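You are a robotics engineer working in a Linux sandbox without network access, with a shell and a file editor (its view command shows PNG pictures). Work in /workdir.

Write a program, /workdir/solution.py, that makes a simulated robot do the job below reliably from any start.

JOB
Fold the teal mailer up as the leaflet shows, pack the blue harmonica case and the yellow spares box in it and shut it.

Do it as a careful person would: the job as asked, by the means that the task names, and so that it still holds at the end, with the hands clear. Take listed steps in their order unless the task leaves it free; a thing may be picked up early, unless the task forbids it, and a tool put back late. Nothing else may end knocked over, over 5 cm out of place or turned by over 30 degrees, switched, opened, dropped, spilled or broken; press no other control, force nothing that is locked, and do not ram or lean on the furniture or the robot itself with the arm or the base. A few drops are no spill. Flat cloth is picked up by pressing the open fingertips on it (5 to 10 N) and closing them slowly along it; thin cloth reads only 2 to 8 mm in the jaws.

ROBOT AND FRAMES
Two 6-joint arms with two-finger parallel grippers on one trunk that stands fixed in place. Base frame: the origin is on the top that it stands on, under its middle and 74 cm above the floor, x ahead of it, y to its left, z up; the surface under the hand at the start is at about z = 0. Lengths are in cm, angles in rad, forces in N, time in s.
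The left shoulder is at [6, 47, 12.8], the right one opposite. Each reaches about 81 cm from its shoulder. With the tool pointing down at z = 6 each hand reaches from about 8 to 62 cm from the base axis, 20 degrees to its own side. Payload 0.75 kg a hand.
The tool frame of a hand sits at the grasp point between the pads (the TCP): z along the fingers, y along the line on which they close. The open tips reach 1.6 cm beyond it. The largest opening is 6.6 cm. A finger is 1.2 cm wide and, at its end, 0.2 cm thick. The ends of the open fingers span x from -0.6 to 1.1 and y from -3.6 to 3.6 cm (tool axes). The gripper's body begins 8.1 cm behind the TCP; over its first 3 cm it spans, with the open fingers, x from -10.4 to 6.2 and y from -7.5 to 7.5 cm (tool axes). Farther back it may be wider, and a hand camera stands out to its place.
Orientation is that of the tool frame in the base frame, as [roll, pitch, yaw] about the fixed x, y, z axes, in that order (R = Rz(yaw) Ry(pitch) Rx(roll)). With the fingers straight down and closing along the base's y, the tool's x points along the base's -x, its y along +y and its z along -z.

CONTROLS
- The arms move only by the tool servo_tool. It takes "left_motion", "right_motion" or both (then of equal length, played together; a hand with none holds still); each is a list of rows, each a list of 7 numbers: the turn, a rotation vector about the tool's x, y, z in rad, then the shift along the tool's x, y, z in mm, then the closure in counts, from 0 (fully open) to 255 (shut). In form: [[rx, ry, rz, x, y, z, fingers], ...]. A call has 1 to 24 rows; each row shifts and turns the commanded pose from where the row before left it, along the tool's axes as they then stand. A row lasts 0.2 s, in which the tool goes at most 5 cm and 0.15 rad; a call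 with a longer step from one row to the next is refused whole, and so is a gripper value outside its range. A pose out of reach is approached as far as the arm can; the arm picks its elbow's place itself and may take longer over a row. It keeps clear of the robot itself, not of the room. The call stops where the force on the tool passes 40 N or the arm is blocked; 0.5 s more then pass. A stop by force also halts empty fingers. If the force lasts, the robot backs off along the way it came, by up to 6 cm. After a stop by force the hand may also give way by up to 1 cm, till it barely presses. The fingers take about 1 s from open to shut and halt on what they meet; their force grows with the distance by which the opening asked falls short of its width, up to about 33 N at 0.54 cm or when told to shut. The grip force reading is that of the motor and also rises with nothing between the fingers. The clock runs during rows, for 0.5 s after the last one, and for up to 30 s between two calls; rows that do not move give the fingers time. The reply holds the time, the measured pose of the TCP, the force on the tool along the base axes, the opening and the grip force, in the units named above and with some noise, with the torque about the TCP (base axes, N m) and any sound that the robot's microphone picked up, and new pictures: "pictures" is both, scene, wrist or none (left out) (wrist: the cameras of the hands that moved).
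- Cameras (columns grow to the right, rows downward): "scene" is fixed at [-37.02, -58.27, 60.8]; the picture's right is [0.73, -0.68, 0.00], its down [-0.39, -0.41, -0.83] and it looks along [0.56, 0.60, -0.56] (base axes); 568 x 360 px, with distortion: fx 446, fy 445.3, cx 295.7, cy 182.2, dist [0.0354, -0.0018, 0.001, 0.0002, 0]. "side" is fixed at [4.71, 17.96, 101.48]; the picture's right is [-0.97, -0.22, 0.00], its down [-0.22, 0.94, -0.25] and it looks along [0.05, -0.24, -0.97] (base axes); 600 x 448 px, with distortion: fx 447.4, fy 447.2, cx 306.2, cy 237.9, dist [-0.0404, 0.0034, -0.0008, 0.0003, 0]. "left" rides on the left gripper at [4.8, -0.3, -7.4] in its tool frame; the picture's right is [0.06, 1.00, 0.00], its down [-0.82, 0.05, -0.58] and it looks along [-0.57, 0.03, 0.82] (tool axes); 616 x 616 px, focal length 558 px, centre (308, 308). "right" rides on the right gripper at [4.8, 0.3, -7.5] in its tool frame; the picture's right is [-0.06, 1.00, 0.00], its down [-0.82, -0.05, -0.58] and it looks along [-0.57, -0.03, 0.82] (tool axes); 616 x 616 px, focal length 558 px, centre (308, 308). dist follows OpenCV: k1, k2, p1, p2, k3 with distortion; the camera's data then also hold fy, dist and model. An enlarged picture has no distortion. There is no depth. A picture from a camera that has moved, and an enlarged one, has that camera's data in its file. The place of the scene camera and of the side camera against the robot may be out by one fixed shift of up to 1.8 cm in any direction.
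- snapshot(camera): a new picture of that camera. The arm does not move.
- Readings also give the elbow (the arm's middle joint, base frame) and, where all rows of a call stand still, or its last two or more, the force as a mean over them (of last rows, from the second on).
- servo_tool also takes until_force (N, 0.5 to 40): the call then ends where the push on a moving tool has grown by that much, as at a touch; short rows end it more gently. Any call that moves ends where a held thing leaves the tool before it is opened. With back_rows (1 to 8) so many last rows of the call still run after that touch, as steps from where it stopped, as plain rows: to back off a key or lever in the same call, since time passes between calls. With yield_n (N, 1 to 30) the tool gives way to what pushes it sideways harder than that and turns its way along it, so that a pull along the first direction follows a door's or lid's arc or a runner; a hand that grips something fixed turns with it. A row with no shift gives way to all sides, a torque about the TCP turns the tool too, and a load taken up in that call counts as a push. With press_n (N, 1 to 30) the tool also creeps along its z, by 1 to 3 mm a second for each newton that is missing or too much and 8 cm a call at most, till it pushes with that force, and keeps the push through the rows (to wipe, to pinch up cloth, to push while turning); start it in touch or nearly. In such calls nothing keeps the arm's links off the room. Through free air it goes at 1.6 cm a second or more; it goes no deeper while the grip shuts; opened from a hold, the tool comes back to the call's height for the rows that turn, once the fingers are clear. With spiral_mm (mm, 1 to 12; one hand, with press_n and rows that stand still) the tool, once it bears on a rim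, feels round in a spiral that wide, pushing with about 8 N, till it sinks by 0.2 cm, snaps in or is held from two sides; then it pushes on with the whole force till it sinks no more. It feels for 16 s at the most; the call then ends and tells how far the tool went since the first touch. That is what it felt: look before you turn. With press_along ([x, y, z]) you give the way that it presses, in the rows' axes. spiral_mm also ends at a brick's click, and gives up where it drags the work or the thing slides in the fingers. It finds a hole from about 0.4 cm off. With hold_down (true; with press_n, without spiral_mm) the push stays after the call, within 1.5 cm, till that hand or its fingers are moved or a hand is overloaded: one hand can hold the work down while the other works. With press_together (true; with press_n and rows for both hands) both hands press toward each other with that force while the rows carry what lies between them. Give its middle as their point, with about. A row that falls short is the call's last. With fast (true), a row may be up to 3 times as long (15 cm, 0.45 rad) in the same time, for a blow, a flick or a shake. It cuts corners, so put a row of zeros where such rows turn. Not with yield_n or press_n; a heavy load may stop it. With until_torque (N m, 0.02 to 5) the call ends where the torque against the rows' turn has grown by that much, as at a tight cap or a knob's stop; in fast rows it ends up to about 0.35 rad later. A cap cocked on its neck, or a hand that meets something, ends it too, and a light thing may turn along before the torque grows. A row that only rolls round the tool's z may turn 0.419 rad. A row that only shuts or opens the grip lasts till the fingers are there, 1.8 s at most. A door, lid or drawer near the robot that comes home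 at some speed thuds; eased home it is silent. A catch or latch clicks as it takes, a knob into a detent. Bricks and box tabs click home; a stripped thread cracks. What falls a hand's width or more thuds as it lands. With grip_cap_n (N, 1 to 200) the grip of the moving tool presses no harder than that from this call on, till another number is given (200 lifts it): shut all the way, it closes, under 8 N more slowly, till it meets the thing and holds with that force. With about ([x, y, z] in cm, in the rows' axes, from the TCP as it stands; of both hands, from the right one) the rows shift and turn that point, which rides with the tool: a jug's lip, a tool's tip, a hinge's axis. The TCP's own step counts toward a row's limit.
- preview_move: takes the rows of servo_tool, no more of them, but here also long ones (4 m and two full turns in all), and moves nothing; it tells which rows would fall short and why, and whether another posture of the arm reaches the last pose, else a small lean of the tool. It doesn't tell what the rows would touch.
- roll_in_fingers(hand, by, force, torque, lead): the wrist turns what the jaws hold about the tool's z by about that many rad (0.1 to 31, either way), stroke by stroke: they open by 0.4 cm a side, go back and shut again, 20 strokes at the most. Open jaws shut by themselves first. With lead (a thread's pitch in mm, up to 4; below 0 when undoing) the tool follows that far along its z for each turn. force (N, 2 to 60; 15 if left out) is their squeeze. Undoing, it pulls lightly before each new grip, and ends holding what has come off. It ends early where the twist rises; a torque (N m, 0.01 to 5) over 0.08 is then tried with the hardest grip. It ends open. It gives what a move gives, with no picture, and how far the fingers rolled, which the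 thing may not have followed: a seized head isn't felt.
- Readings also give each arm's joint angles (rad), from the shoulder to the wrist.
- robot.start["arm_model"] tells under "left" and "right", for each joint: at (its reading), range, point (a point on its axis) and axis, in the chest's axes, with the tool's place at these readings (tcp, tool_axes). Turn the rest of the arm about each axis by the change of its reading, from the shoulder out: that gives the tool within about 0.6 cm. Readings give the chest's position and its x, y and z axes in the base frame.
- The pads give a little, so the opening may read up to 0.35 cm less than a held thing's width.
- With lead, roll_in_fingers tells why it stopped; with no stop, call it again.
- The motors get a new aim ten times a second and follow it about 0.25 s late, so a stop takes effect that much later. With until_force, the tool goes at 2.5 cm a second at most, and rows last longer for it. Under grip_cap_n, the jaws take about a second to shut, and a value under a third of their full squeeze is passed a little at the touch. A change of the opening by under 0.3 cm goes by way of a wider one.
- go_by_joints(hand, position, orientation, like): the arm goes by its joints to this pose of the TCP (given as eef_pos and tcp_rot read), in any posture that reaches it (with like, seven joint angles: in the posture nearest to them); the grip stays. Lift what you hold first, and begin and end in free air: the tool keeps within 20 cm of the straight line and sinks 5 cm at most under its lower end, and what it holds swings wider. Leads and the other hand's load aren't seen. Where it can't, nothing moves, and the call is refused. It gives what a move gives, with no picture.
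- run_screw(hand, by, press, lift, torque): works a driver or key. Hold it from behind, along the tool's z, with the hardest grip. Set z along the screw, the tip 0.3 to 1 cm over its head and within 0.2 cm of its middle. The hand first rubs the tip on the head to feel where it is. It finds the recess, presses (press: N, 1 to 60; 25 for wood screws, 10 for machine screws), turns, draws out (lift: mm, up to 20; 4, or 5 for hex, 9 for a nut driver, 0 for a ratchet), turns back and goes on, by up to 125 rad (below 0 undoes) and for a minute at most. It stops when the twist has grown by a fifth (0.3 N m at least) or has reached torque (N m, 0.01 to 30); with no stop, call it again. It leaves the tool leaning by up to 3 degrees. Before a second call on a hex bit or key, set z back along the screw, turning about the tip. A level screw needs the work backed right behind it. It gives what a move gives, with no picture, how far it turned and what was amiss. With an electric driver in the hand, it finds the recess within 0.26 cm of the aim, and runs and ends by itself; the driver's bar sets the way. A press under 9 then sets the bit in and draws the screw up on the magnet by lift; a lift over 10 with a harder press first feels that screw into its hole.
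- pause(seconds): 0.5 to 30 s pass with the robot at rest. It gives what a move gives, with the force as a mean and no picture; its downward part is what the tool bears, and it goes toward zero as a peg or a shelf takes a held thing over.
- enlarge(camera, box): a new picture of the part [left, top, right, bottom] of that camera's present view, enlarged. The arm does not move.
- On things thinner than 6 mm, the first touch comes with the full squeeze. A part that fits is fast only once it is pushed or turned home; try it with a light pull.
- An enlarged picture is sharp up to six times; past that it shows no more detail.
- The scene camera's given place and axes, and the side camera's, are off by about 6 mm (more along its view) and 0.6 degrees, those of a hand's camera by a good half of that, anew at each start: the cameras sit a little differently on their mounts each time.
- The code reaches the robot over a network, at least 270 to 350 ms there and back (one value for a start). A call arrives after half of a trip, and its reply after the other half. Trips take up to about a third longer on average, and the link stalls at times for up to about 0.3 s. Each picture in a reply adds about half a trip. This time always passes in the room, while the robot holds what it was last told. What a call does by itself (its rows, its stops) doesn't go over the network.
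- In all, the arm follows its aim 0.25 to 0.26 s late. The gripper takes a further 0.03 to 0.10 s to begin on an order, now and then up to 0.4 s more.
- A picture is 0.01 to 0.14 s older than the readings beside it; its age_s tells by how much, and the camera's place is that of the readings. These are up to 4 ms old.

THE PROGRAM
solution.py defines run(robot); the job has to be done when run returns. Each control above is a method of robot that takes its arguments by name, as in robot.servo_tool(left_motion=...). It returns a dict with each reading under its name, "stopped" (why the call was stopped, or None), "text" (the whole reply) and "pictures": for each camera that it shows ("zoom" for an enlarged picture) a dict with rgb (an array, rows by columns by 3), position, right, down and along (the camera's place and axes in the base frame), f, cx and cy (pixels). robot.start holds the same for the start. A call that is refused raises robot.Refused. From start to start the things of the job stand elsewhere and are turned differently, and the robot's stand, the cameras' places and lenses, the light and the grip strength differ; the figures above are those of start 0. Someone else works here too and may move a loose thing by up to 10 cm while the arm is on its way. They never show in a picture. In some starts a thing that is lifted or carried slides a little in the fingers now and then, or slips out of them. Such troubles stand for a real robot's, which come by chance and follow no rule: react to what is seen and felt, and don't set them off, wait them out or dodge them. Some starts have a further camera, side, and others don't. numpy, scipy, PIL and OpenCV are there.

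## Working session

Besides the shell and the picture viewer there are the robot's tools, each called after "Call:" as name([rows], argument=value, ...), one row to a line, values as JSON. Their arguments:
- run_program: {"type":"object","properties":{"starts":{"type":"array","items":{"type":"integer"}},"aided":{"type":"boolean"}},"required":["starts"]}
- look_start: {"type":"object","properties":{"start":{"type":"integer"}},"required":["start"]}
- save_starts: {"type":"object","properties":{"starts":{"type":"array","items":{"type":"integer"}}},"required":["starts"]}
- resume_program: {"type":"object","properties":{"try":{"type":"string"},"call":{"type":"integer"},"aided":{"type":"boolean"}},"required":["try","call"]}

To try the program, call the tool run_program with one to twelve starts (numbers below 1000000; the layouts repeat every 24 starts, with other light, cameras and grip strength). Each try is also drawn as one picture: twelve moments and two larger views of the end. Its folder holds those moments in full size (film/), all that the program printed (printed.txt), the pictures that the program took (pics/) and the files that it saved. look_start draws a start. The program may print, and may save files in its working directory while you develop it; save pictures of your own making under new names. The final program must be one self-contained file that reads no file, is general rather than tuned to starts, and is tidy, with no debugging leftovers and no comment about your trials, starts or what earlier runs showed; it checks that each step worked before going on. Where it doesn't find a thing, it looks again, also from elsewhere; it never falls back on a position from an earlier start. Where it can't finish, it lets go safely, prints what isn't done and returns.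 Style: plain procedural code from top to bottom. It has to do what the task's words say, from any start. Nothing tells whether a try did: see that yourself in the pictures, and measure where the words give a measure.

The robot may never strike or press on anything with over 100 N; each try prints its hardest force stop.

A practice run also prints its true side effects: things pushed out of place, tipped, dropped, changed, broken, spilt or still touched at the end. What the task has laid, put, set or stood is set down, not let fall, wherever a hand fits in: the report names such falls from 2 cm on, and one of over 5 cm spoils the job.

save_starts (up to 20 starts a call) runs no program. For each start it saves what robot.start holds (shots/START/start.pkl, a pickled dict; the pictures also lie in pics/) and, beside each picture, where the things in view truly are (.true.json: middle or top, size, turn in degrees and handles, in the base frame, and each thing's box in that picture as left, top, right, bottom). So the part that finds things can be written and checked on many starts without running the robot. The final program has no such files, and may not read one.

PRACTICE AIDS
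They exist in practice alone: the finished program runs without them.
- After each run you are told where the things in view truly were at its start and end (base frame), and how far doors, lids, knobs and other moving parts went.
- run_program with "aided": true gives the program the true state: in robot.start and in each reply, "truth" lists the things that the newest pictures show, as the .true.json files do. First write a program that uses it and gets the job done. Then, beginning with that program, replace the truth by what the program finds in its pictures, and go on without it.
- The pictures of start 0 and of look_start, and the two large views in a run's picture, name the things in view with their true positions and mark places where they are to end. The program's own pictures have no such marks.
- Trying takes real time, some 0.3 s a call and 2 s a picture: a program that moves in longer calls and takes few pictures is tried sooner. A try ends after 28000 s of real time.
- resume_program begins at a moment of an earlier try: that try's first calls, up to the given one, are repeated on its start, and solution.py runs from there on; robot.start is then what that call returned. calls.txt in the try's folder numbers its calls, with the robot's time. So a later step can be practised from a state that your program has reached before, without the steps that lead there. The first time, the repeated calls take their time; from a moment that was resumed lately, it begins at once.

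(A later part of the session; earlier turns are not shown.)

```bash
cd /workdir && cat src/e_see.py src/h_pack.py
```

```text
# ---------------------------------------------------------------- seeing

def rim(outline, step=0.5):
    """Points along an outline, and the outward direction at each."""
    corners = np.array(outline, float)
    sense = np.sign(cv2.contourArea(corners.astype(np.float32), True))
    points, outward = [], []
    for a, b in zip(corners, np.roll(corners, -1, axis=0)):
        n = 1 + int(np.linalg.norm(b - a) / step)
        points += list(np.linspace(a, b, n, endpoint=False))
        outward += [sense * unit([b[1] - a[1], a[0] - b[0]])] * n
    return np.array(points), np.array(outward)


RIMS = {name: rim(panel[3]) for name, panel in PANELS.items()}
IS_CUT = np.concatenate([np.min([np.max((points + 0.15 * outward) @ edges[:, :2].T + edges[:, 2], axis=1)
                                 for edges in HULLS.values()], axis=0) > 0.01 for points, outward in RIMS.values()])
MOUNT = {hand: (np.array([4.8, -0.28 * s, -9.12]), Rotation.from_euler('ZYZ', [176.6 * s, 35.1, -90], True).as_matrix())
         for hand, s in SIDE.items()}
PAD = rim([(-0.15, -0.05), (0.85, -0.05), (2.71, -5.55), (-1.12, -5.55)], 0.1)
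CAMERAS = {}
SHRINK = 3


def axes_of(picture):
    return np.column_stack([picture['right'], picture['down'], picture['along']])


def view_of(camera, picture):
    """A picture sorted into the card's teal, its thin brown cut edges and the bare bench; the grey arms count as none."""
    r, g, b = cv2.GaussianBlur(picture['rgb'].astype(np.float32), (0, 0), 1).transpose(2, 0, 1)
    green, warmth = (g - r) / (g + r + 15), (r - b) / (r + b + 60)
    teal = (green > 0.09) & (b > 0.6 * g) & (b < 1.25 * g)
    wood = (r > 1.08 * g) & (r < 1.4 * g) & (r > b + 45) & (r < 2.8 * b)
    warm, bright = (np.median(warmth[wood]), np.median(r[wood])) if wood.mean() > 0.02 else (0.24, 220)
    bare = (warmth > 0.75 * warm) & (r > 1.06 * g) | (r > max(0.95 * bright, 150)) & ~teal
    broad = 25 if camera in HANDS else 9
    filled = cv2.morphologyEx(green, cv2.MORPH_CLOSE, np.ones((broad, broad)))
    cuts = cv2.GaussianBlur(((filled > 0.15) & (green < 0.5 * filled)).astype(np.float32), (0, 0), broad / 2.5)
    view = dict(picture, camera=camera, axes=axes_of(picture), teal=teal, bare=bare, cuts=np.minimum(3 * cuts, 1),
                votes=cv2.resize(teal.astype(np.float32) - bare, None, None, 1 / SHRINK, 1 / SHRINK, cv2.INTER_AREA))
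    if camera in HANDS and 'q' not in view:
        place, axes = MOUNT[camera]
        R = view['axes'] @ axes.T
        view['q'] = inverse(camera, view['position'] - R @ place, R, read_joints(camera), AS_READ)
    return view


def project(view, known, points):
    """Pixels of the points, and how many pixels a cm is wide at each."""
    camera, pivot, axes, behind = view['camera'], view['position'], view['axes'], 0
    if camera in HANDS:
        pivot, R = forward(camera, view['q'], known[camera + ' arm'])[:2]
        axes, behind = R @ MOUNT[camera][1], MOUNT[camera][0] @ MOUNT[camera][1]
    error = known[camera + ' camera']
    local = (points - pivot) @ (axes @ turn(error[3:])) - behind - error[:3]
    scale = view['f'] / np.where(local[:, 2] > 1, local[:, 2], np.nan)
    return local[:, :2] * scale[:, None] + [view['cx'] - 0.5, view['cy'] - 0.5], scale


def take_view(robot, camera, points):
    """A new picture; of a fixed camera only the part round those points, enlarged."""
    if camera in HANDS:
        return view_of(camera, robot.snapshot(camera=camera)['pictures'][camera])
    pixels = project(CAMERAS[camera], KNOWN, points)[0]
    whole = np.array(CAMERAS[camera]['rgb'].shape[1::-1])
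    size = whole * np.clip(((np.ptp(pixels, axis=0) + 50) / whole).max(), 0.2, 0.95)
    corner = np.clip((pixels.min(axis=0) + pixels.max(axis=0) - size) / 2, 0, whole - size)
    box = [int(x) for x in (*corner, *(corner + size))]
    return view_of(camera, robot.enlarge(camera=camera, box=box)['pictures']['zoom'])


def card_rims(known):
    """For each panel its rim points, their outward directions and its normal, in the base frame."""
    B, origin = box_frame(known['place'])
    return [(origin + B @ t + RIMS[name][0] @ (B @ R[:, :2]).T, RIMS[name][1] @ (B @ R[:, :2]).T, B @ R[:, 2])
            for name, (R, t) in panel_frames(known).items()]


def near_faces(view, rims):
    return [points + CARD / 2 * np.sign(normal @ (view['position'] - points[0])) * normal for points, _, normal in rims]


def cover(view, known, faces, shrink):
    """The pixels that those faces would cover."""
    mask = np.zeros(np.round(np.array(view['teal'].shape) / shrink).astype(int), np.uint8)
    pixels = (project(view, known, np.vstack(faces))[0] + 0.5) / shrink - 0.5
    for face in np.split(pixels, np.cumsum([len(face) for face in faces])):
        face = face[np.isfinite(face[:, 0])]
        if len(face):
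            cv2.fillPoly(mask, [np.round(16 * face).astype(np.int32)], 1, shift=4)
    return mask


def card_votes(views, known):
    """The teal, less the bare bench, that the card would cover in those views, in square cm, and the cut edges it meets."""
    rims, total = card_rims(known), 0
    cut = np.vstack([points for points, _, _ in rims])[IS_CUT]
    for view in views:
        pixel = SHRINK * np.linalg.norm(view['position'] - box_frame()[1]) / view['f']
        total += pixel ** 2 * np.sum(view['votes'] * cover(view, known, near_faces(view, rims), SHRINK))
        total += np.sum(pixels_of(view['cuts'], project(view, known, cut)[0]))
    return total


def varied(spreads, x):
    """What is known, with each figure named in `spreads` changed by x times its spread."""
    known = dict(KNOWN)
    for (key, spread), part in zip(spreads.items(), np.split(x, np.cumsum([np.size(s) for s in spreads.values()]))):
        known[key] = known[key] + spread * part.reshape(np.shape(spread))
    return known


def climb(score, x, steps, ways=None):
    """Change x along one way at a time (by default one figure), by ever smaller steps, while the score rises."""
    best, ways = score(x), np.eye(len(x)) if ways is None else ways
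    for step in steps:
        rising = True
        while rising:
            rising = False
            for change in np.vstack([ways, -ways]) * step:
                value = score(x + change)
                if value > best:
                    x, best, rising = x + change, value, True
    return x, best


def pixels_of(image, pixels, outside=0):
    x, y = np.moveaxis(np.nan_to_num(pixels, nan=-9), -1, 0)
    return ndimage.map_coordinates(np.asarray(image, np.float32), [y, x], order=1, cval=outside)


def match_edges(view, known, reach):
    """Pair the rim points on the card's outline with the nearest edge from teal to bare bench."""
    rims = card_rims(known)
    faces = near_faces(view, rims)
    points, outward = np.vstack(faces), np.vstack([r[1] for r in rims])
    pixels, scale = project(view, known, points)
    along = project(view, known, points + 0.1 * np.vstack([np.cross(r[1], r[2]) for r in rims]))[0] - pixels
    across = along[:, ::-1] * [1, -1] / np.linalg.norm(along, axis=1)[:, None]
    across *= np.sign(np.sum((project(view, known, points + 0.1 * outward)[0] - pixels) * across, axis=1))[:, None]
    index = np.flatnonzero(np.isfinite(across[:, 0]))
    line = lambda cm, more=0: pixels[index, None] + (scale[index, None] * cm + more)[..., None] * across[index, None]
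    inside = pixels_of(cover(view, known, faces, 1), line(np.array([-0.3, 0.4, 0.8])))
    index = index[(inside[:, 0] > 0.5) & (inside[:, 1:] < 0.5).all(axis=1)]
    offsets = np.arange(-reach, reach, 0.02)
    teal = pixels_of(view['teal'], line(offsets)) > 0.5
    edge = teal[:, :-1] & ~teal[:, 1:] & (pixels_of(view['bare'], line(offsets[1:] + 0.3, 4)) > 0.5) \
        & (pixels_of(view['teal'], line(offsets[1:] - 0.2, -2)) > 0.5)
    nearest = np.where(edge, np.abs(offsets[1:]), 99).argmin(axis=1)
    found = edge.any(axis=1)
    return index[found], line(offsets[nearest, None] + 0.01)[found, 0], (across / scale[:, None])[index[found]]


def edge_misses(views, matches, known):
    rims = card_rims(known)
    return np.nan_to_num(np.concatenate([
        np.sum((project(view, known, np.vstack(near_faces(view, rims))[index])[0] - seen) * across, axis=1)
        for view, (index, seen, across) in zip(views, matches)]))


def fit_edges(views, spreads, x, reaches):
    """Draw the card's outline onto the edges in the views. Gives the length of outline that fits."""
    for reach in reaches:
        matches = [match_edges(view, varied(spreads, x), reach) for view in views]
        misses = edge_misses(views, matches, varied(spreads, x))
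        slopes = np.column_stack([(edge_misses(views, matches, varied(spreads, x + dx)) - misses) / 1e-4
                                  for dx in 1e-4 * np.eye(len(x))])
        step = np.zeros(len(x))
        for _ in range(5):
            weighted = slopes.T * 8 / (1 + ((misses + slopes @ step) / (0.25 * reach)) ** 2) ** 2
            step = -np.linalg.solve(weighted @ slopes + np.eye(len(x)), weighted @ misses + x)
        x = x + step
    KNOWN.update(varied(spreads, x))
    return 0.5 * np.sum(np.abs(misses + slopes @ step) < 0.15), 0.5 * len(misses)


def fit_fingers(hand, views):
    """Where the hand's camera sits on its mount, from the dark outline of the open fingers."""
    light = cv2.GaussianBlur(np.mean([np.log(view['rgb'][..., 1] + 10.) for view in views], axis=0), (0, 0), 1.5)
    place, axes = MOUNT[hand]

    def light_at(shift, gap):
        x, z = (PAD[0] + gap * PAD[1])[PAD[0][:, 1] > -5.4].T
        local = (np.vstack([np.c_[x, 0 * x + y, z] for y in (OPEN / 2, -OPEN / 2)]) - place) @ axes - shift
        return pixels_of(light, views[0]['f'] * local[:, :2] / local[:, 2:] + views[0]['cx'] - 0.5, np.nan)

    shift = np.zeros(3)
    for gap in (0.6, 0.25, 0.1, 0.04):
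        contrast = lambda x: sum(np.nanmean(np.minimum(light_at(x, g) - light_at(x, -g), 0.8)) for g in (gap, gap / 2))
        shift = climb(contrast, shift, (gap / 2, gap / 4))[0]
    KNOWN[hand + ' camera'] = np.r_[shift, 0, 0, 0]


def all_views(robot, points):
    return [take_view(robot, camera, points) for camera in CAMERAS]


def card_points():
    return np.vstack([points for points, _, _ in card_rims(KNOWN)])


def fit_card(views, folds):
    spreads = {'place': vec(2, 2, 5), **dict.fromkeys(folds, 12.)}
    score = lambda x: card_votes(views, varied(spreads, x)) - np.minimum(2 * x * x, 8 + np.abs(x)).sum()
    ways = np.eye(3 + len(folds))
    starts = sorted((np.array(list(np.ndindex(7, 7, 5))) - (3, 3, 2)) * (2, 2, 3) @ ways[:3], key=score)[-5:]
    x = max((climb(score, x, (1, 0.5), ways[:3])[0] for x in starts), key=score)
    for name, way in zip(folds, ways[3:]):
        x = max([x] + [x + way * (a - KNOWN[name]) / 12 for a in range(-40, 170, 8)], key=score)
    buckling = [0, 0, 0] + [{'back': -1, 'lid': 1.4}.get(name, 0) for name in folds]
    KNOWN.update(varied(spreads, climb(score, x, (1, 0.5, 0.25, 0.12), np.vstack([ways, buckling]))[0]))
    spreads.update({name: 4. if name in folds else 1.5 for name in PANELS if KNOWN[name] or name in folds})
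    fitting, seen = fit_edges(views, spreads, np.zeros(2 + len(spreads)), (1.2, 0.8, 0.5, 0.4, 0.4))
    return fitting > max(20, 0.42 * seen)


def watching(hand):
    return aim_at((0, 23 * SIDE[hand], 9), lean(90 * SIDE[hand], 60, 0), OPEN)


def look(robot, *folds):
    """Find the mailer's place anew, and the angles of the creases named; if need be, with the free hands out of the way."""
    before = dict(KNOWN)
    LAST['views'] = all_views(robot, card_points())
    if fit_card(LAST['views'], folds):
        return
    KNOWN.update(before)
    free = {hand: ARM[hand]['aim'] for hand in HANDS
            if ARM[hand]['aim'][0][2] > 2 and abs(width(hand) - ARM[hand]['aim'][2]) < 0.12}
    for hand in free:
        travel(robot, hand, drawn_back(watching(hand), 5))
    LAST['views'] = all_views(robot, BENCH)
    need(fit_card(LAST['views'], folds), 'the mailer is not to be seen clearly')
    for hand, aim in free.items():
        travel(robot, hand, aim)


def approach(robot, goals, *folds):
    """Bring hands to their goals at the loose mailer, and again if it has been moved meanwhile."""
    for _ in range(4):
        for hand, goal in goals().items():
            travel(robot, hand, goal)
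        before = KNOWN['place']
        look(robot, *folds)
        if np.all(np.abs(KNOWN['place'] - before) < (1, 1, 5)):
            return move(robot, {hand: [goal] for hand, goal in goals().items()})
    raise Failed('the mailer does not stay where it is')


def wake(robot):
    LAST.update(robot.start)
    KNOWN.update(dict.fromkeys(PANELS, 0.0), place=np.zeros(3))
    for camera, picture in robot.start['pictures'].items():
        CAMERAS[camera] = dict(picture, camera=camera, axes=axes_of(picture))
        KNOWN[camera + ' camera'] = np.zeros(6)
    for hand in HANDS:
        KNOWN[hand + ' arm'] = AS_READ
        ARM[hand]['sag'] = np.zeros(6)
        take_over(hand, OPEN)


# ---------------------------------------------------------------- packing

# Size, and where it goes in the mailer: u, and how far the tool tips forward there to stay clear of the lid.
GOODS = {'yellow spares box': (vec(16.8, 3.8, 1.8), 3.15, 22), 'blue harmonica case': (vec(17, 4, 2.8), -1.1, 0)}
CUBE = np.array([np.roll([(a, b, c) for a, b in oblong(-0.5, 0.5, -0.5, 0.5)], axis, 1)
                 for axis in range(3) for c in (-0.5, 0.5)]) + (0, 0, 0.5)


def colour_of(name, view):
    r, g, b = cv2.GaussianBlur(view['rgb'].astype(np.float32), (0, 0), 1).transpose(2, 0, 1)
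    if name.startswith('yellow'):
        return (g - b > 0.42 * (g + b + 15)) & (r > g) & (r < 1.7 * g)
    return (b - r > 0.12 * (b + r + 15)) & (b > 1.15 * g)


def goods_faces(name, place):
    B, origin = box_frame(place)
    return list(origin + (0, 0, 0.35) + CUBE * GOODS[name][0] @ B.T)


def fit_goods(name, views, guesses):
    """The place (x, y, heading) at which the thing covers most of its colour, and how much that is, in square cm."""
    middle, rims, votes = vec(*guesses[0][:2], 1.5), card_rims(KNOWN), []
    for view in views:
        hiding = [p for p, _, normal in rims if (normal @ (view['position'] - p[0])) * (normal @ (middle - p[0])) < 0]
        against = (0.2 + 0.8 * (view['teal'] | view['bare'])) * (1 - cover(view, KNOWN, hiding, 1))
        pixel = 2 * np.linalg.norm(view['position'] - middle) / view['f']
        weight = pixel ** 2 * (1 if view['camera'] in HANDS else 0.3)
        votes.append(weight * cv2.resize(np.where(colour_of(name, view), 1, -against), None, None, 0.5, 0.5, cv2.INTER_AREA))
    scale = vec(1, 1, 8)
    score = lambda x: sum(np.sum(vote * cover(view, KNOWN, goods_faces(name, x * scale), 2)) for view, vote in zip(views, votes))
    x, area = climb(score, max((guess / scale for guess in guesses), key=score), (2, 1, 0.5, 0.2, 0.1, 0.05))
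    return x * scale, area


def search_goods(robot, name):
    """Look over the whole bench, with the left hand's camera from one side after the other."""
    for spot, azimuth in (((9, 22), 60), ((18, 15), 30), ((20, 0), 90)):
        travel(robot, 'left', aim_camera('left', vec(*spot, 0), lean(azimuth, 105, -45), 33))
        views = all_views(robot, BENCH)
        seen = sum(pixels_of(colour_of(name, view), project(view, KNOWN, BENCH + (0, 0, 2.5))[0]) for view in views)
        crowd = ndimage.gaussian_filter(seen.reshape(len(set(BENCH[:, 0])), -1), 3, mode='constant')
        place, area = fit_goods(name, views, [BENCH[crowd.argmax()] + (0, 0, a) for a in range(0, 180, 15)])
        if area > 20:
            return place
    raise Failed(f'the {name} is not to be seen')


def goods_grip(name, place, tilt, cant, along, up, opening):
    """The left hand across the thing: tipped along its length, canted about it, and that far from its middle.

    Near the arm's own foot the hand also leans away as it rises, which keeps the elbow off the shelves."""
    (B, origin), (_, breadth, height) = box_frame(place), GOODS[name][0]
    R = turn_x(up * np.interp(place[1], (20, 26), (0, 0.042))) @ B @ turn_x(np.radians(cant)) @ lean(0, 90 - tilt, 0)
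    z = max(0.6, height - 1.6 - abs(cant) / 50, 0.2 + max(opening, breadth) / 2 * sind(abs(cant)))
    return origin + B @ (along, 0, 0.4 + z + up) - 0.35 * R[:, 0], R, opening, np.zeros(3)


def choose_grip(robot, name, place):
    """The most upright grip that has room and is in reach with a little to spare; by an end only if need be."""
    steep = 7 * GOODS[name][0][2]
    grips = [(place + (0, 0, a), tilt + 2 * along, cant, along) for a in (0, 180) for tilt in (0, -12, 12)
             for along in (0, -6.5, 6.5) for cant in ((0, -steep, steep) if along else (0, -8, 8))]
    gaps = clearances('left', [goods_grip(name, *grip, 5, OPEN) for grip in grips])
    costs = [abs(tilt - 2) / 40 + abs(cant) / 12 + abs(along) / 4 for _, tilt, cant, along in grips] - np.minimum(gaps, 1.6)
    for place, *way in [grips[k] for k in np.argsort(costs)]:
        if in_reach(robot, 'left', [goods_grip(name, place + (0, 0.5, 0), *way, up, OPEN) for up in (5, 0)]):
            return place, *way
    raise Failed(f'the {name} is out of reach')


def pick_goods(robot, name, place):
    """Gives the tool's tilt on the thing, or None if it is not in the fingers.

    A thing too near the arm's own foot is only drawn away from it, by one end."""
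    for _ in range(4):
        place, tilt, cant, along = choose_grip(robot, name, place)
        travel(robot, 'left', goods_grip(name, place, tilt, cant, along, 5, OPEN))
        before, (place, area) = place, fit_goods(name, all_views(robot, np.vstack(goods_faces(name, place))), [place])
        if area < 15:
            return None
        if np.all(np.abs(place - before) < (1, 1, 8)):
            break
    grip = lambda up, opening: goods_grip(name, place, tilt, cant, along, up, opening)
    move(robot, {'left': [grip(3, 6), grip(0, 6)]}, speed=6)
    settle(robot, 'left', within=0.2)
    move(robot, {'left': [grip(0, 0)] * 4})
    LAST['carrying'] = 1.4 < width('left') < 4.4 and not along
    lifting = [grip(5, 0), (vec(14, 17, 13), *grip(0, 0)[1:])]
    if LAST['carrying'] and move(robot, {'left': lifting}, speed=12) and width('left') > 1.4:
        return tilt
    LAST['carrying'] = False
    if along:
        move(robot, {'left': [shifted('left', (0, -4.5, 0.2))]}, speed=4)
    move(robot, {'left': [shifted('left', opening=5.5)] * 4 + [shifted('left', (0, 0, 5), 5.5)]})
    return None


def lies_inside(place):
    B, origin = box_frame()
    return np.all(np.abs((place - origin)[:2] @ B[:2, :2]) < (4.5, 2))


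def stow_goods(robot, name, tilt):
    """Lay the thing midway between the side walls, to leave room for the wings: it touches one and comes back by its play."""
    (length, breadth, height), u, tip_over = GOODS[name]
    held_at = max(0.6, height - 1.6)
    down = CARD + held_at * cosd(tip_over) + breadth / 2 * sind(tip_over)
    inside = lambda u, z, a, opening=0: aim_at((u, 0, z), turn_y(-np.radians(a)) @ lean(90, 90 - tilt, 0), opening)
    if not move(robot, {'left': [aim_at((-5, 8, 13), lean(90, 90 - tilt, 0))]}, by_joints=True):
        return False
    look(robot)
    move(robot, {'left': [inside(-2.8, 11, 0)]})
    settle(robot, 'left', within=0.2)
    entry = -2.2 + 0.14 * tip_over, 7, tip_over
    if width('left') < 1.4 or not move(robot, {'left': [inside(*entry), inside(u - 0.4, down + 1.5, tip_over)]}, speed=6):
        return False
    for aside in (-1.9, INNER_V - length / 2 + 0.1):
        KNOWN['place'] = KNOWN['place'] + aside * box_frame()[0][:, 1]
        move(robot, {'left': [inside(u - 0.4, down + 1.5, tip_over)]}, speed=3)
        settle(robot, 'left')
    move(robot, {'left': [inside(u, down, tip_over)]}, speed=3)
    settle(robot, 'left', within=0.3)
    move(robot, {'left': [inside(u - 0.01 * tip_over, down, tip_over, breadth + 0.6)] * 4})
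    move(robot, {'left': [inside(*entry, breadth + 0.6), inside(-2.8, 10, 0, breadth + 0.6), inside(-2.8, 13, 0, OPEN)]}, speed=8)
    look(robot)
    B, origin = box_frame()
    place, area = fit_goods(name, LAST['views'], [origin + B @ (u, 0, 0) + (0, 0, KNOWN['place'][2] + 90)])
    return area > 10 and lies_inside(place)


def pack_one(robot, name):
    for _ in range(6):
        place = search_goods(robot, name)
        if lies_inside(place):
            return
        tilt = pick_goods(robot, name, place)
        stowed = tilt is not None and stow_goods(robot, name, tilt)
        LAST['carrying'] = False
        if stowed:
            return
    raise Failed(f'the {name} does not get into the mailer')


def pack_goods(robot):
    for name in GOODS:
        pack_one(robot, name)
```

```bash
cd /workdir && cat src/i_lid.py src/z_run.py; cat dev/harness.py; cat mk.sh sum.sh seg.sh
```

```text
# ---------------------------------------------------------------- the lid

def wall_grip(hand, z, opening):
    s = SIDE[hand]
    return aim_at((-1.4 - 0.36 * z, 10 * s, z), turn_y(np.radians(-20)) @ lean(90 * s, 90, -90 * s), opening)


def hold_side_wall(robot, hand):
    approach(robot, lambda: {hand: wall_grip(hand, 9.5, 3.2)})
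    settle(robot, hand, within=0.3)
    move(robot, {hand: [wall_grip(hand, 4, 3.2)]}, speed=8)
    settle(robot, hand, within=0.2)
    move(robot, {hand: [wall_grip(hand, 4, 0)] * 4})
    need(0.5 < width(hand) < 1.3, f'the {hand} wall is not in the fingers')


def release_side_wall(robot, hand):
    opened = shifted(hand, opening=3.2)
    move(robot, {hand: [opened] * 3 + [drawn_back(opened, 6)]})


def tuck_grip(angle, opening=0.0):
    R, t = panel_frames({'tuck': angle})['tuck']
    return aim_at(t + R @ (TUCK_U + 3, 6.8, 0), R @ lean(90, 0, -90), opening)


def wing_grip(hand, angle, opening=0.0):
    s, (R, t) = SIDE[hand], panel_frames({hand + ' wing': angle})[hand + ' wing']
    slant = np.interp(angle, (50, 105), (34, 42))
    return aim_at(t + R @ (LID_U + 5.9, s * (LID_V + 4.6), 0), R @ lean(s * slant, 0, 90 * s), opening)


def crease(robot, hand, flap, grip):
    """Pinch a flap of the upright lid and bend it past square; it springs back about half the way."""
    for _ in range(3):
        start = int(KNOWN[flap])
        travel(robot, hand, drawn_back(grip(start, 5), 4.5))
        move(robot, {hand: [grip(start, 5)]}, speed=8)
        settle(robot, hand, within=0.3)
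        move(robot, {hand: [grip(start)] * 5})
        if width(hand) > 0.1:
            move(robot, {hand: [grip(a) for a in (*range(start, 106, 5), *[106] * 6)]})
            move(robot, {hand: [grip(a) for a in range(100, 57, -6)]})
            KNOWN[flap] = 54
        opened = shifted(hand, opening=2.5)
        move(robot, {hand: [opened] * 3 + [drawn_back(opened, 5)]})
        look(robot, flap, 'lid')
        if KNOWN[flap] > 35:
            return
    raise Failed(f'the {flap} does not take a crease')


def crease_lid_flaps(robot):
    travel(robot, 'left', drawn_back(tuck_grip(0, 5), 7))
    hold_side_wall(robot, 'right')
    slide(robot, ['right'], (24.5, -3, 0), 'lid')
    crease(robot, 'left', 'tuck', tuck_grip)
    crease(robot, 'left', 'left wing', lambda *figures: wing_grip('left', *figures))
    hold_side_wall(robot, 'left')
    release_side_wall(robot, 'right')
    crease(robot, 'right', 'right wing', lambda *figures: wing_grip('right', *figures))
    release_side_wall(robot, 'left')


def straddle(hand, lid, wing, tuck=55, above=1.5):
    """One fingertip on the outside of the wing, the other on the tuck flap, by which it draws the lid down."""
    s, folds = SIDE[hand], {'lid': lid, hand + ' wing': wing, 'tuck': tuck}
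    on_wing = on_panel(hand + ' wing', folds, (LID_U + 7.6, s * (LID_V + 3), -0.2))
    span = on_panel('tuck', folds, (TUCK_U + 2.5, 0, -0.2 - above)) - on_wing
    span[1] = -2.3 * s
    y, outward = unit(span), vec(0, s, lid / 130)
    z = -unit(outward - y * (y @ outward))
    flip = -np.sign(np.cross(y, z)[0])
    R = np.column_stack([flip * np.cross(y, z), flip * y, z])
    return aim_at(on_wing, R, min(OPEN, np.linalg.norm(span) - 0.2), finger=-flip)


def lead_wings_in(robot):
    """Hold both wings in past square and draw the lid down so far that, sprung back, it keeps them between the walls."""
    both = lambda way, speed: move(robot, {hand: [straddle(hand, *step) for step in way] for hand in HANDS}, speed=speed)
    for _ in range(3):
        approach(robot, lambda: {hand: drawn_back(straddle(hand, KNOWN['lid'], 55), 2.5) for hand in HANDS})
        settle(robot, *HANDS, within=0.3)
        start = int(KNOWN['lid'])
        both([(start, wing) for wing in (55, 70, 85, 100)], 3)
        both([(start, 102, 55, 0), (start, 102, 85, 0)], 3)
        both([(lid, 102, 88, 0) for lid in (*range(start, 28, 4), 28)], 3)
        both([(lid, 102 if lid < 44 else 98, 84, 0) for lid in range(30, 59, 4)], 3)
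        robot.pause(seconds=2)
        both([(56, 72, 80, 0), (45, 72, 75)], 5)
        move(robot, {hand: [drawn_back(straddle(hand, 40, 72, 75), 4)] for hand in HANDS}, speed=5)
        KNOWN.update({'back': 90, 'lid': 35, 'left wing': 88, 'right wing': 88})
        look(robot, 'lid', 'tuck', 'left wing', 'right wing')
        if KNOWN['lid'] > 22 and min(KNOWN['left wing'], KNOWN['right wing']) > 72:
            return
    raise Failed('the wings are not inside')


def closing(angle, radius, slope, opening, force=0):
    """The left hand astride the lid's front edge, its rear fingertip at that angle and radius round the lid's hinge."""
    y = vec(cosd(slope), 0, sind(slope))
    z = vec(sind(slope) * cosd(22), -sind(22), -cosd(slope) * cosd(22))
    flip = np.sign(np.cross(y, z)[1])
    R = np.column_stack([flip * np.cross(y, z), flip * y, z])
    point = (HALF_U - radius * sind(angle), 0, WALL + CARD / 2 + radius * cosd(angle))
    return aim_at(point, R, opening, (0, 0, -force), flip)


def press_lid_home(robot):
    """With the right hand behind the mailer, one left finger leads the tuck flap in and the other presses the lid."""
    backing = lambda u: aim_at((u, 0, 6), lean(-45, 40, 30))
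    approach(robot, lambda: {'right': backing(8.5), 'left': closing(5, 14, 0, 6)}, 'lid')
    settle(robot, *HANDS, within=0.3)
    move(robot, {'right': [backing(6.3)]}, speed=3)
    tipping = [(8, 9.7, 0, 6), (22, 9.7, 0, 6), (35, 9.6, 10, 6)]
    leading = [(38, 9, 30, 5.3), (40, 8.3, 38, 5), (49, 7.6, 38, 5), (60, 7.1, 38, 5)]
    pressing = [(68, 8, 30, 5.3), (72, 8.3, 15, 6), *[(a, 8.7, 15, 6) for a in (78, 84, 90)], *[(90, 8.7, 15, 6, 7)] * 8]
    squaring = [(90, 8.7, 15, opening, 7) for opening in (5, 4, 3.3, 2.8, 2.8, 2.8, 2.8, 4.5, 4.5)]
    for stretch in (tipping, leading, pressing):
        move(robot, {'left': [closing(*step) for step in stretch]}, speed=3)
    move(robot, {'left': [closing(*step) for step in squaring], 'right': [backing(5.9)]}, speed=3)
    move(robot, {'left': [shifted('left'), drawn_back(ARM['left']['aim'], 6)]}, speed=6)
    move(robot, {'right': [backing(8)]}, speed=6)


def shut_lid(robot):
    for _ in range(3):
        press_lid_home(robot)
        KNOWN.update({'lid': 90, 'tuck': 88, 'left wing': 89, 'right wing': 89})
        for hand in HANDS:
            travel(robot, hand, drawn_back(watching(hand), 3))
        look(robot, 'lid', 'tuck')
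        if KNOWN['lid'] > 82 and KNOWN['tuck'] > 75:
            return
    raise Failed('the lid does not stay shut')


# ---------------------------------------------------------------- the job

STEPS = [('find the mailer', find_mailer),
         ('square the blank up', square_up),
         ('raise the back wall', raise_back_wall),
         ('raise the front wall', raise_front_wall),
         ('build the left wall', build_left_wall),
         ('build the right wall', build_right_wall),
         ('pack the goods', pack_goods),
         ("crease the lid's flaps", crease_lid_flaps),
         ('lead the wings in', lead_wings_in),
         ('shut the lid', shut_lid),
         ('take the hands away', park_hands)]


def let_go(robot):
    for hand in HANDS:
        opened = shifted(hand, opening=min(OPEN, width(hand) + 2))
        move(robot, {hand: [opened] * 4 + [drawn_back(opened, 6)]}, speed=6, grip_cap_n=200)
    park_hands(robot)


def run(robot):
    wake(robot)
    for done, (_, step) in enumerate(STEPS):
        try:
            step(robot)
        except (Failed, robot.Refused) as trouble:
            print(f'Stopped: {trouble}. Not done:', ', '.join(what for what, _ in STEPS[done:]))
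            let_go(robot)
            return
    print('The mailer is folded, packed and shut.')

# ---- development harness
import pickle, copy, sys, traceback, time
np.set_printoptions(precision=2, suppress=True, linewidth=200)
TRUTH={}; LOG=[]; DEV={}
TN={'back wall':'back','front wall':'front','lid':'lid','tuck flap':'tuck'}
for s_ in HANDS:
    for a_,b_ in (('back ear',)*2,('front ear',)*2,('lid wing','wing'),('outer wall','outer'),('wall top','top'),('inner wall','inner')): TN[f'{s_} {a_}']=f'{s_} {b_}'
SHORT=lambda n:''.join(w[0] for w in n.split()).upper()
f1=lambda v,d=1:' '.join(f'{x:.{d}f}' for x in v)
def true_state():
    k={n:TRUTH['teal mailer '+a]['now'] for a,n in TN.items() if 'teal mailer '+a in TRUTH}
    if 'teal mailer' in TRUTH: t=TRUTH['teal mailer']; k['place']=vec(*t['centre'][:2],t['yaw']+90.); k['tilt']=(t['tilt'] or 0,t['centre'][2])
    for n in GOODS:
        if n in TRUTH: k[n]=vec(*TRUTH[n]['centre'],TRUTH[n]['yaw'],TRUTH[n]['tilt'] or 0)
    return k
def where():
    st=[fr for fr in traceback.extract_stack() if fr.name not in ('play','move','<listcomp>','<dictcomp>','<lambda>','call','where','run','main','<module>','look','wrapped') and fr.filename==where.__code__.co_filename]
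    return '/'.join(fr.name for fr in st[-2:])+f':{st[-1].lineno}' if st else ''
def slim(v):
    v={k:x for k,x in v.items() if k not in ('teal','bare','votes','cuts')}
    v['rgb']=cv2.imencode('.jpg',v['rgb'],[cv2.IMWRITE_JPEG_QUALITY,95,cv2.IMWRITE_JPEG_SAMPLING_FACTOR,cv2.IMWRITE_JPEG_SAMPLING_FACTOR_444])[1]; return v
class Logged:
    def __init__(s,robot,n=0): s.r=robot; s.start=robot.start; s.Refused=robot.Refused; s.n=n
    def __getattr__(s,name):
        f=getattr(s.r,name)
        def call(**kw):
            DEV['tag']=tag=where(); s.n+=1
            peek=PEEK and name=='servo_tool' and 'find_mailer' not in tag and 'park' not in tag and 'settle' not in tag and 'bear' not in tag and not DEV.get('dry')
            try: r=f(**kw,**({'pictures':'scene'} if peek else {}))
            except s.Refused as e: print(s.n,tag,'REFUSED',e); raise
            if name=='preview_move': print(s.n,'preview',r['text'][:20]); return r
            if r.get('pictures') and not peek:
                TRUTH.update({t['name']:t for t in r.get('truth',[])}); return r
            TRUTH.clear(); news=''
            if peek:
                TRUTH.update({t['name']:t for t in r.pop('truth',[])}); r['pictures']={}; old=DEV.setdefault('true',{})
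                for k,v in true_state().items():
                    lim={'place':(.3,.3,1.5),'tilt':(1.5,.25)}.get(k,(.3,.3,.3,4,4) if k in GOODS else 3.5)
                    if k in old and np.any(np.abs(np.subtract(v,old[k]))>lim): news+=f" {SHORT(k) if k in PANELS else k[:5]}:{f1(np.atleast_1d(v),0 if k in PANELS else 1)}"; old[k]=v
                    old.setdefault(k,v)
            LAST.update(r)
            LOG.append(dict(n=s.n,tag=tag,r=r,known=dict(KNOWN),arm=copy.deepcopy(ARM),kw=kw))
            line=f"{s.n} t={r.get('clock')} {tag}"; B,c=box_frame(KNOWN.get('place',(0,0,0)))
            for h in HANDS:
                if h+'_motion' in kw or kw.get('hand')==h:
                    p,R=hand_pose(h); e=B.T@(p-ARM[h]['aim'][0]); p=B.T@(p+0.3*R[:,0]-c)
                    line+=f" | {h[0]} {f1(p,1)} e {f1(e*10,0)} F {f1(r[h+'_ft_force'],0)} w {r[h+'_width']:.2f}"
            line+=(' >>'+news if news else '')+' '+' '.join(l for l in r['text'].split('\n') if not l.startswith(('left_','right_','chest','clock','stops so far','left joints','right joints')))
            if not DEV.get('quiet'): print(line.replace(' (the readings are from after the stop); the commanded pose is now the measured one','').replace('the force on the tool passed its limit at','force'))
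            return r
        return call
def watch(name,report):
    f=globals()[name]
    def wrapped(*a):
        before=dict(KNOWN); out=f(*a); T=true_state(); tag=where()
        LOG.append(dict(fit=name,tag=tag,before=before,after=dict(KNOWN),truth=T,out=out,aims={h:ARM[h]['aim'] for h in HANDS},args=[[slim(v) for v in x] if isinstance(x,list) and isinstance(x[0],dict) else x for x in a]))
        print(f'SEE{len(LOG)-1}',tag,report(a,out,T,before)); return out
    globals()[name]=wrapped
def card_report(a,out,T,before):
    s=('' if out else 'BAD ')+f"[{f1(KNOWN['place'])}] d {f1(KNOWN['place']-before['place'])}"+(f" err {f1(KNOWN['place']-T['place'])}" if 'place' in T else '')+f" fit {f1(DEV['fit'],0)}"
    if 'tilt' in T and (T['tilt'][0] or T['tilt'][1]>0.25): s+=f" TILT{T['tilt']}"
    for n in PANELS:
        if len(a)>1 and n in a[1] or n in T and abs(T[n]-KNOWN[n])>6 and not n.endswith(('top','inner')): s+=f" {SHORT(n)}={KNOWN[n]:.0f}/{T.get(n,np.nan):.0f}"
    if len(a)==1: s+=''.join(f"\n  CAL {h} {KNOWN[h+' arm']*np.repeat((57.3,1),(6,3))} {KNOWN[h+' camera']*np.repeat((1,57.3),3)}" for h in HANDS)
    return s
def goods_report(a,out,T,before):
    t=T.get(a[0]); s=f"{a[0][:6]} [{f1(out[0])}] area {out[1]:.0f}"
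    if t is not None:
        s+=f" err {f1(out[0][:2]-t[:2])} {(out[0][2]-t[3]+90)%180-90:.0f} z {t[2]} tilt {t[4]}"
        if 'place' in T: B,o=box_frame(T['place']); s+=f" inbox {f1((t[:3]-o)@B)}"
    return s
def _fit_edges(*a,f=fit_edges): DEV['fit']=f(*a); return DEV['fit']
fit_edges=_fit_edges
watch('fit_card',card_report); watch('calibrate',card_report); watch('fit_goods',goods_report)
def run(robot):
    robot=Logged(robot); first=0
    if RESUME:
        marks=pickle.load(open('/workdir/dev/marks.pkl','rb'))
        e=min(marks,key=lambda e:np.abs(np.subtract(e['joints'],[robot.start[h+'_joint angles'] for h in HANDS])).sum()+abs(e['clock']-robot.start['clock'])/500); print('resumed',e['run'],e['mark'])
        for k,v in e['state'].items(): globals()[k].update(v)
        LAST.update(robot.start); robot.n=e['n']; LOG.append(e); first=[f.__name__ for _,f in STEPS].index(e['mark'])+1
    else:
        wake(robot)
        if NOSIDE: CAMERAS.pop('side',None)
    try:
        for _,f in STEPS[first:]:
            f(robot)
            LOG.append(dict(mark=f.__name__,n=robot.n,state=copy.deepcopy({k:globals()[k] for k in ('ARM','KNOWN','CAMERAS')})))
            print(f'=== mark {f.__name__} at call {robot.n}')
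            if f.__name__==UNTIL: break
    except Exception as e: print('FAILED',e); traceback.print_exc(file=sys.stdout); DEV.get('dry') or let_go(robot)
    finally:
        if not DEV.get('dry'): pickle.dump(LOG,open('log.pkl','wb')); print('\n'*3000)
#!/bin/bash
# usage: [UNTIL=step] [NOSIDE=1] [PEEK=0] mk.sh [mark run...]
cd /workdir; (cat src/*.py dev/harness.py; if [ -n "$1" ]; then echo "RESUME=1"; else echo "RESUME=None"; fi; echo "UNTIL='$UNTIL'; NOSIDE=${NOSIDE:-0}; PEEK=${PEEK:-1}"; [ -n "$EXTRA" ] && cat $EXTRA) > solution.py
[ -n "$2" ] && python3 mark.py "$@"; python3 -c "compile(open('solution.py').read(),'s','exec')"
#!/bin/bash
# usage: sum.sh batch -> per try: marks reached and anything unusual
for d in /workdir/runs/$1_*; do echo "# $(basename $d) $(grep -c '=== mark' $d/printed.txt) steps"; grep -E "FAILED|REFUSED|stopped|out of reach|Error|thud|leant|BAD" $d/printed.txt | sed -E 's/ t=[0-9.]+//; s/(raise|build)_(back|front|left|right)_wall\///; s/ \| [lr] .* w [0-9.]+//; s/approached as far as the arm can: row [0-9]+//; s/; the commanded.*//' | cut -c1-${W:-170} | head -${N:-6}; done
#!/bin/bash
# usage: seg.sh run from to -> log between those call numbers, without quiet travels and settles
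awk -v a=$2 -v b=$3 '/^[0-9]+ /{n=$1} n>=a && n<=b && NF' /workdir/runs/$1/printed.txt | grep -vE "${SKIP:-(/settle|/travel|/bear_down|/anchor):.* w [0-9.]* *$|^[0-9]+ t=[0-9.]+ [^ ]* *$|^  |^Trace|^<run}" | sed -E 's/ t=[0-9.]+//; s/(raise|build)_(back|front|left|right)_wall\///; s/ [a-z_]+\/([a-z_]+:)/ \1/' | cut -c1-${W:-200}
```

```bash
cd /workdir && SKIP='^  ' ./seg.sh 059_start81 86 116; for r in 72 75 76 77 78 84 85 87 92 93 94; do echo "# $r"; grep -E "raise_back_wall/pin|pin/bear_down|raise_front_wall/slide" runs/059_start$r/printed.txt | awk '{n=$1} 1' | tail -12 | sed -E 's/ t=[0-9.]+//' | cut -c1-190 | grep -E " -1[67]\.[0-9] |slide"; done
```

```text
86 raise_back_wall:930 | r 1.1 -4.1 6.9 e -1 -1 1 F 0 2 -10 w 0.00 >> RBE:-25 
87 travel:478 | r 1.0 -17.6 1.8 e 0 -3 3 F 2 -1 8 w 0.00 
88 settle:336 | r 0.9 -17.2 1.2 e -1 1 -3 F 2 -3 7 w 0.00 
89 pin:827 | r 0.9 -17.2 0.6 e -1 1 1 F 0 -1 3 w 0.05 stopped in row 3 (right hand): force 40 N
90 anchor:231 | r 0.9 -17.2 0.6 e 0 0 0 F -2 -2 3 w 0.02 
91 bear_down:346 | r 0.9 -17.2 0.6 e 0 0 -0 F -0 1 12 w 0.02 
92 bear_down:346 | r 0.9 -17.1 0.6 e 0 0 -1 F -2 -3 22 w 0.02 
93 anchor:231 | l 3.4 11.8 3.7 e 0 0 0 F -3 12 -1 w 0.18 
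94 raise_back_wall:935 | l 4.8 11.7 3.9 e -3 -3 -1 F -11 13 0 w 0.30 >> B:118 LBE:-32 RBE:-12 
95 raise_back_wall:936 | l 5.3 12.0 3.7 e -6 -4 -1 F -3 -6 3 w 0.37 >> B:102 LBE:-18 
96 raise_back_wall:938 | l 7.6 16.4 6.4 e 2 -0 -3 F 11 -14 -5 w 3.98 >> B:86 LBE:-12 
SEE76 raise_back_wall:940 [23.2 -17.5 -9.8] d -0.4 0.2 -2.0 err -0.3 0.0 -0.8 fit 173 223 B=86/86 L=-0/nan LBE=-6/-12 RBE=-4/-12
=== mark raise_back_wall at call 99
100 travel:478 | l 0.0 13.9 1.5 e 0 4 0 F -6 11 4 w 6.58 
101 pin:827 | l 0.1 13.3 0.7 e 1 -2 2 F -5 10 15 w 6.58 
102 bear_down:346 | l 0.1 13.3 0.6 e 1 -2 1 F -7 11 24 w 6.58 
103 slide:833 | l 0.5 11.9 0.7 e 0 7 2 F -0 -2 0 w 6.58 | r 4.5 -17.5 0.6 e -30 12 0 F 14 -3 3 w 0.05 >> place:24.2 -18.0 -6.0 stopped in row 6 (right hand): force 40 N
SEE82 slide:835 [23.9 -18.0 -5.9] d -1.6 2.0 -5.9 err -0.3 0.0 0.1 fit 142 166 RBE=-5/-12
107 anchor:231 | r 2.5 -17.4 0.7 e -1 0 0 F -5 -3 2 w 0.02 
108 travel:478 | r -10.3 3.2 5.4 e 0 -54 17 F -0 -11 0 w 6.55 
109 travel:478 | r -10.6 8.5 3.3 e -3 -1 -3 F -0 -13 -1 w 6.55 
110 pry:853 | r -10.7 8.5 1.6 e -4 -1 -1 F -1 3 6 w 6.55 
111 settle:336 | r -10.6 8.5 1.4 e -3 -1 -3 F -2 -13 2 w 6.55 
112 settle:336 | r -10.3 8.6 1.4 e -0 -0 -2 F 0 9 -6 w 6.55 
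113 pry:855 | r -10.1 8.3 0.6 e -6 -3 -0 F -9 -13 15 w 6.60 
114 pry:856 | r -11.0 8.4 0.4 e -9 -2 -1 F -7 -3 18 w 4.51 
115 pry:860 | r -8.1 8.5 5.8 e -3 -1 -3 F -1 3 -9 w 0.85 >> B:82 place:25.1 -18.0 -6.0 
116 pry:861 | r -7.8 8.5 6.4 e -3 -1 -3 F 1 0 -8 w 5.45 
SEE93 raise_front_wall:969 [24.8 -17.9 -5.7] d 0.8 0.1 0.2 err -0.3 0.1 0.3 fit 129 144 F=3/1 B=82/82 L=0/-0
# 72
95 raise_back_wall/pin:827 | r 1.2 -17.2 0.7 e 2 1 2 F -0 -4 23 w 0.00 
105 raise_front_wall/slide:833 | l 0.4 10.9 0.8 e 2 -2 3 F -6 14 22 w 6.59 | r 4.6 -18.9 0.7 e -6 6 2 F -18 9 16 w 0.00 >> place:24.0 -18.0 -4.0 
SEE81 raise_front_wall/slide:835 [24.5 -17.9 -4.5] d -1.0 2.1 -4.5 err 0.5 0.1 -0.5 fit 126 138 RBE=24/-14
# 75
88 raise_back_wall/pin:827 | r 1.0 -17.2 0.7 e 0 1 2 F -2 -5 28 w 0.00 
89 pin/bear_down:346 | r 1.0 -17.2 0.7 e 0 1 2 F -7 -7 27 w 0.00 
90 pin/bear_down:346 | r 1.0 -17.2 0.7 e 0 1 2 F 1 -9 25 w 0.00 
102 raise_front_wall/slide:833 | l -0.2 11.0 0.7 e -0 1 2 F -3 12 23 w 6.60 | r 5.8 -18.9 0.8 e -4 6 3 F -16 7 15 w 0.00 >> place:23.8 -17.6 -6.0 
SEE80 raise_front_wall/slide:835 [24.6 -17.8 -5.4] d -0.9 2.2 -5.4 err 0.8 -0.2 0.6 fit 124 169
# 76
90 raise_back_wall/pin:827 | r 1.1 -17.3 0.6 e 1 0 1 F 1 -8 25 w 0.00 
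100 raise_front_wall/slide:833 | l 0.4 11.2 0.7 e 1 -1 2 F -6 13 24 w 6.59 | r 6.2 -18.5 0.6 e -6 6 1 F -18 8 14 w 0.00 >> place:24.9 -18.4 -2.0 
SEE76 raise_front_wall/slide:835 [24.8 -18.6 -2.6] d -0.7 1.4 -2.6 err -0.1 -0.2 -0.6 fit 120 132 RBE=-1/-13
# 77
106 raise_back_wall/pin:827 | r 1.1 -17.2 0.7 e 1 1 2 F 4 -6 26 w 0.00 
119 raise_front_wall/slide:833 | l 0.3 10.9 0.7 e 0 -1 2 F -6 15 23 w 6.56 | r 6.3 -18.4 0.7 e -7 8 3 F -17 8 16 w 0.00 >> place:24.4 -18.4 -4.0 
SEE93 raise_front_wall/slide:835 [24.6 -18.2 -3.4] d -0.9 1.8 -3.4 err 0.2 0.2 0.6 fit 136 146
# 78
132 raise_front_wall/slide:833 | l 0.7 8.7 0.7 e 1 -0 2 F 3 1 12 w 6.60 | r 26.7 -12.9 0.4 e -3 -5 -16 F -18 -1 3 w 0.00 >> B:82 place:21.5 -16.1 -19.0 
SEE104 raise_front_wall/slide:835 [22.0 -16.0 -18.6] d -3.5 4.0 -18.6 err 0.5 0.1 0.4 fit 152 173
# 84
95 raise_back_wall/pin:827 | r 1.1 -17.4 0.7 e 1 -1 2 F 3 -8 26 w 0.00 
105 raise_front_wall/slide:833 | l 0.2 11.2 0.7 e 2 -1 2 F -6 12 22 w 6.57 | r 4.5 -18.5 0.8 e -6 9 3 F -19 11 18 w 0.00 >> place:25.2 -18.6 -2.0 
SEE81 raise_front_wall/slide:835 [25.2 -18.4 -2.4] d -0.3 1.6 -2.4 err -0.0 0.2 -0.4 fit 122 136
# 85
85 raise_back_wall/pin:827 | r 0.7 -17.3 0.7 e -3 0 2 F 3 -7 29 w 0.00 
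86 pin/bear_down:346 | r 0.7 -17.3 0.7 e -3 0 2 F 3 -8 25 w 0.00 
96 raise_front_wall/slide:833 | l 0.1 11.3 0.6 e 0 -1 1 F -4 10 22 w 6.56 | r 2.6 -18.9 0.7 e -3 7 2 F -14 10 13 w 0.00 >> B:89 
SEE74 raise_front_wall/slide:835 [25.3 -18.1 -0.9] d -0.2 1.9 -0.9 err 1.0 -0.1 0.1 fit 163 174
# 87
54 raise_back_wall/pin:827 | r 9.5 -5.0 0.5 e 0 0 0 F -4 -3 17 w 6.57 >> place:9.2 -17.8 2.0 
82 raise_back_wall/pin:827 | r 1.0 -17.3 0.7 e -0 -0 2 F -0 -4 21 w 0.00 
92 raise_front_wall/slide:833 | l -0.2 11.2 0.8 e 3 -3 3 F -5 13 23 w 6.58 | r 4.1 -18.5 0.7 e -4 7 2 F -16 9 18 w 0.00 
SEE70 raise_front_wall/slide:835 [25.4 -18.2 -3.3] d -0.1 1.8 -3.3 err 0.0 0.0 -0.3 fit 120 128
# 92
98 raise_back_wall/pin:827 | r 9.7 -5.0 0.7 e 2 0 2 F 4 -9 32 w 6.60 >> place:9.9 -17.4 3.0 
126 raise_back_wall/pin:827 | r 1.2 -17.1 0.6 e 2 2 1 F -0 -4 25 w 0.00 
136 raise_front_wall/slide:833 | l 0.5 11.0 0.9 e 3 -1 4 F -5 13 24 w 6.60 | r 5.8 -18.7 0.7 e -6 6 2 F -17 9 19 w 0.00 >> place:24.6 -17.9 -4.0 
SEE106 raise_front_wall/slide:835 [24.5 -18.2 -4.1] d -1.0 1.8 -4.1 err -0.1 -0.3 -0.1 fit 112 142
# 93
123 raise_back_wall/pin:827 | r 1.0 -17.2 0.6 e 0 1 1 F -2 -6 26 w 0.00 
133 raise_front_wall/slide:833 | l 0.2 11.3 0.8 e 1 -2 3 F -4 12 22 w 6.60 | r 4.7 -18.5 0.7 e -5 7 2 F -16 8 16 w 0.00 >> place:24.5 -18.1 -2.0 
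SEE103 raise_front_wall/slide:835 [24.9 -18.3 -2.5] d -0.6 1.7 -2.5 err 0.4 -0.2 -0.5 fit 146 164
# 94
122 raise_back_wall/pin:827 | r 1.0 -17.3 0.7 e -0 0 2 F 1 -4 23 w 0.00 
132 raise_front_wall/slide:833 | l 0.3 10.9 0.7 e 2 -2 2 F -4 10 22 w 6.60 | r 5.4 -18.7 0.8 e -7 7 3 F -17 8 16 w 0.00 >> place:25.0 -18.4 -4.0 
SEE104 raise_front_wall/slide:835 [24.9 -18.2 -3.2] d -0.6 1.8 -3.2 err -0.1 0.2 0.8 fit 114 152 RBE=-6/-13
```

```bash
cd /workdir && N=12 ./sum.sh 059
```

```text
# 059_start72 11 steps
124 travel:478 right hand out of reach,  (row 13: the arm would meet the robot's body; short by 0.4 cm and 0.0 rad)
126 raise_front_wall:963 right hand out of reach,  (row 2: the arm would meet the robot's body; short by 0.7 cm and 0.0 rad)
# 059_start75 11 steps
420 shut_lid/press_lid_home:1425 >> L:65 T:108 stopped in row 12 (left hand): the held thing left the tool
# 059_start76 11 steps
184 roll_side/roll_over:1088 >> LT:99 LI:46 stopped in row 12 (left hand): the held thing left the tool
# 059_start77 11 steps
447 shut_lid/press_lid_home:1425 >> L:66 T:105 stopped in row 12 (left hand): the held thing left the tool
# 059_start78 11 steps
113 pin/travel:478 right hand out of reach,  (row 9: the arm would meet the robot's body; short by 1.0 cm and 0.0 rad)
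115 pin:827 right hand out of reach,  (row 1: the arm would meet the robot's body; short by 0.6 cm and 0.017 rad)
119 pin/bear_down:346 right hand out of reach,  (row 1: the arm would meet the robot's body; short by 0.4 cm and 0.017 rad)
152 travel:478 right hand out of reach,  (row 11: the arm would meet the robot's body; short by 1.1 cm and 0.0 rad)
155 travel:478 right hand out of reach,  (row 1: the arm would meet the robot's body; short by 2.7 cm and 0.0 rad)
158 raise_front_wall:963 right hand out of reach,  (row 1: the arm would meet the robot's body; short by 1.4 cm and 0.0 rad)
160 raise_front_wall:965 right hand out of reach,  (row 1: the arm would meet the robot's body; short by 1.4 cm and 0.0 rad)
172 travel:478 right hand out of reach,  (row 9: the arm would meet the robot's body; short by 1.1 cm and 0.0 rad)
175 travel:478 right hand out of reach,  (row 1: the arm would meet the robot's body; short by 2.7 cm and 0.0 rad)
178 raise_front_wall:963 right hand out of reach,  (row 1: the arm would meet the robot's body; short by 1.5 cm and 0.0 rad)
180 raise_front_wall:965 right hand out of reach,  (row 1: the arm would meet the robot's body; short by 1.4 cm and 0.0 rad)
193 travel:478 right hand out of reach,  (row 12: the arm would meet the robot's body; short by 0.9 cm and 0.0 rad)
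# 059_start81 3 steps
89 pin:827 stopped in row 3 (right hand): force 40 N
103 slide:833 >> place:24.2 -18.0 -6.0 stopped in row 6 (right hand): force 40 N
FAILED the front wall does not stay up
# 059_start84 11 steps
# 059_start85 11 steps
# 059_start87 11 steps
# 059_start92 11 steps
155 travel:478 right hand out of reach,  (row 13: the arm would meet the robot's body; short by 0.6 cm and 0.0 rad)
157 raise_front_wall:963 right hand out of reach,  (row 2: the arm would meet the robot's body; short by 0.5 cm and 0.0 rad)
# 059_start93 11 steps
211 roll_side/roll_over:1088 >> LT:98 LI:47 place:23.1 -17.5 -2.0 stopped in row 12 (left hand): the held thing left the tool
# 059_start94 11 steps
```

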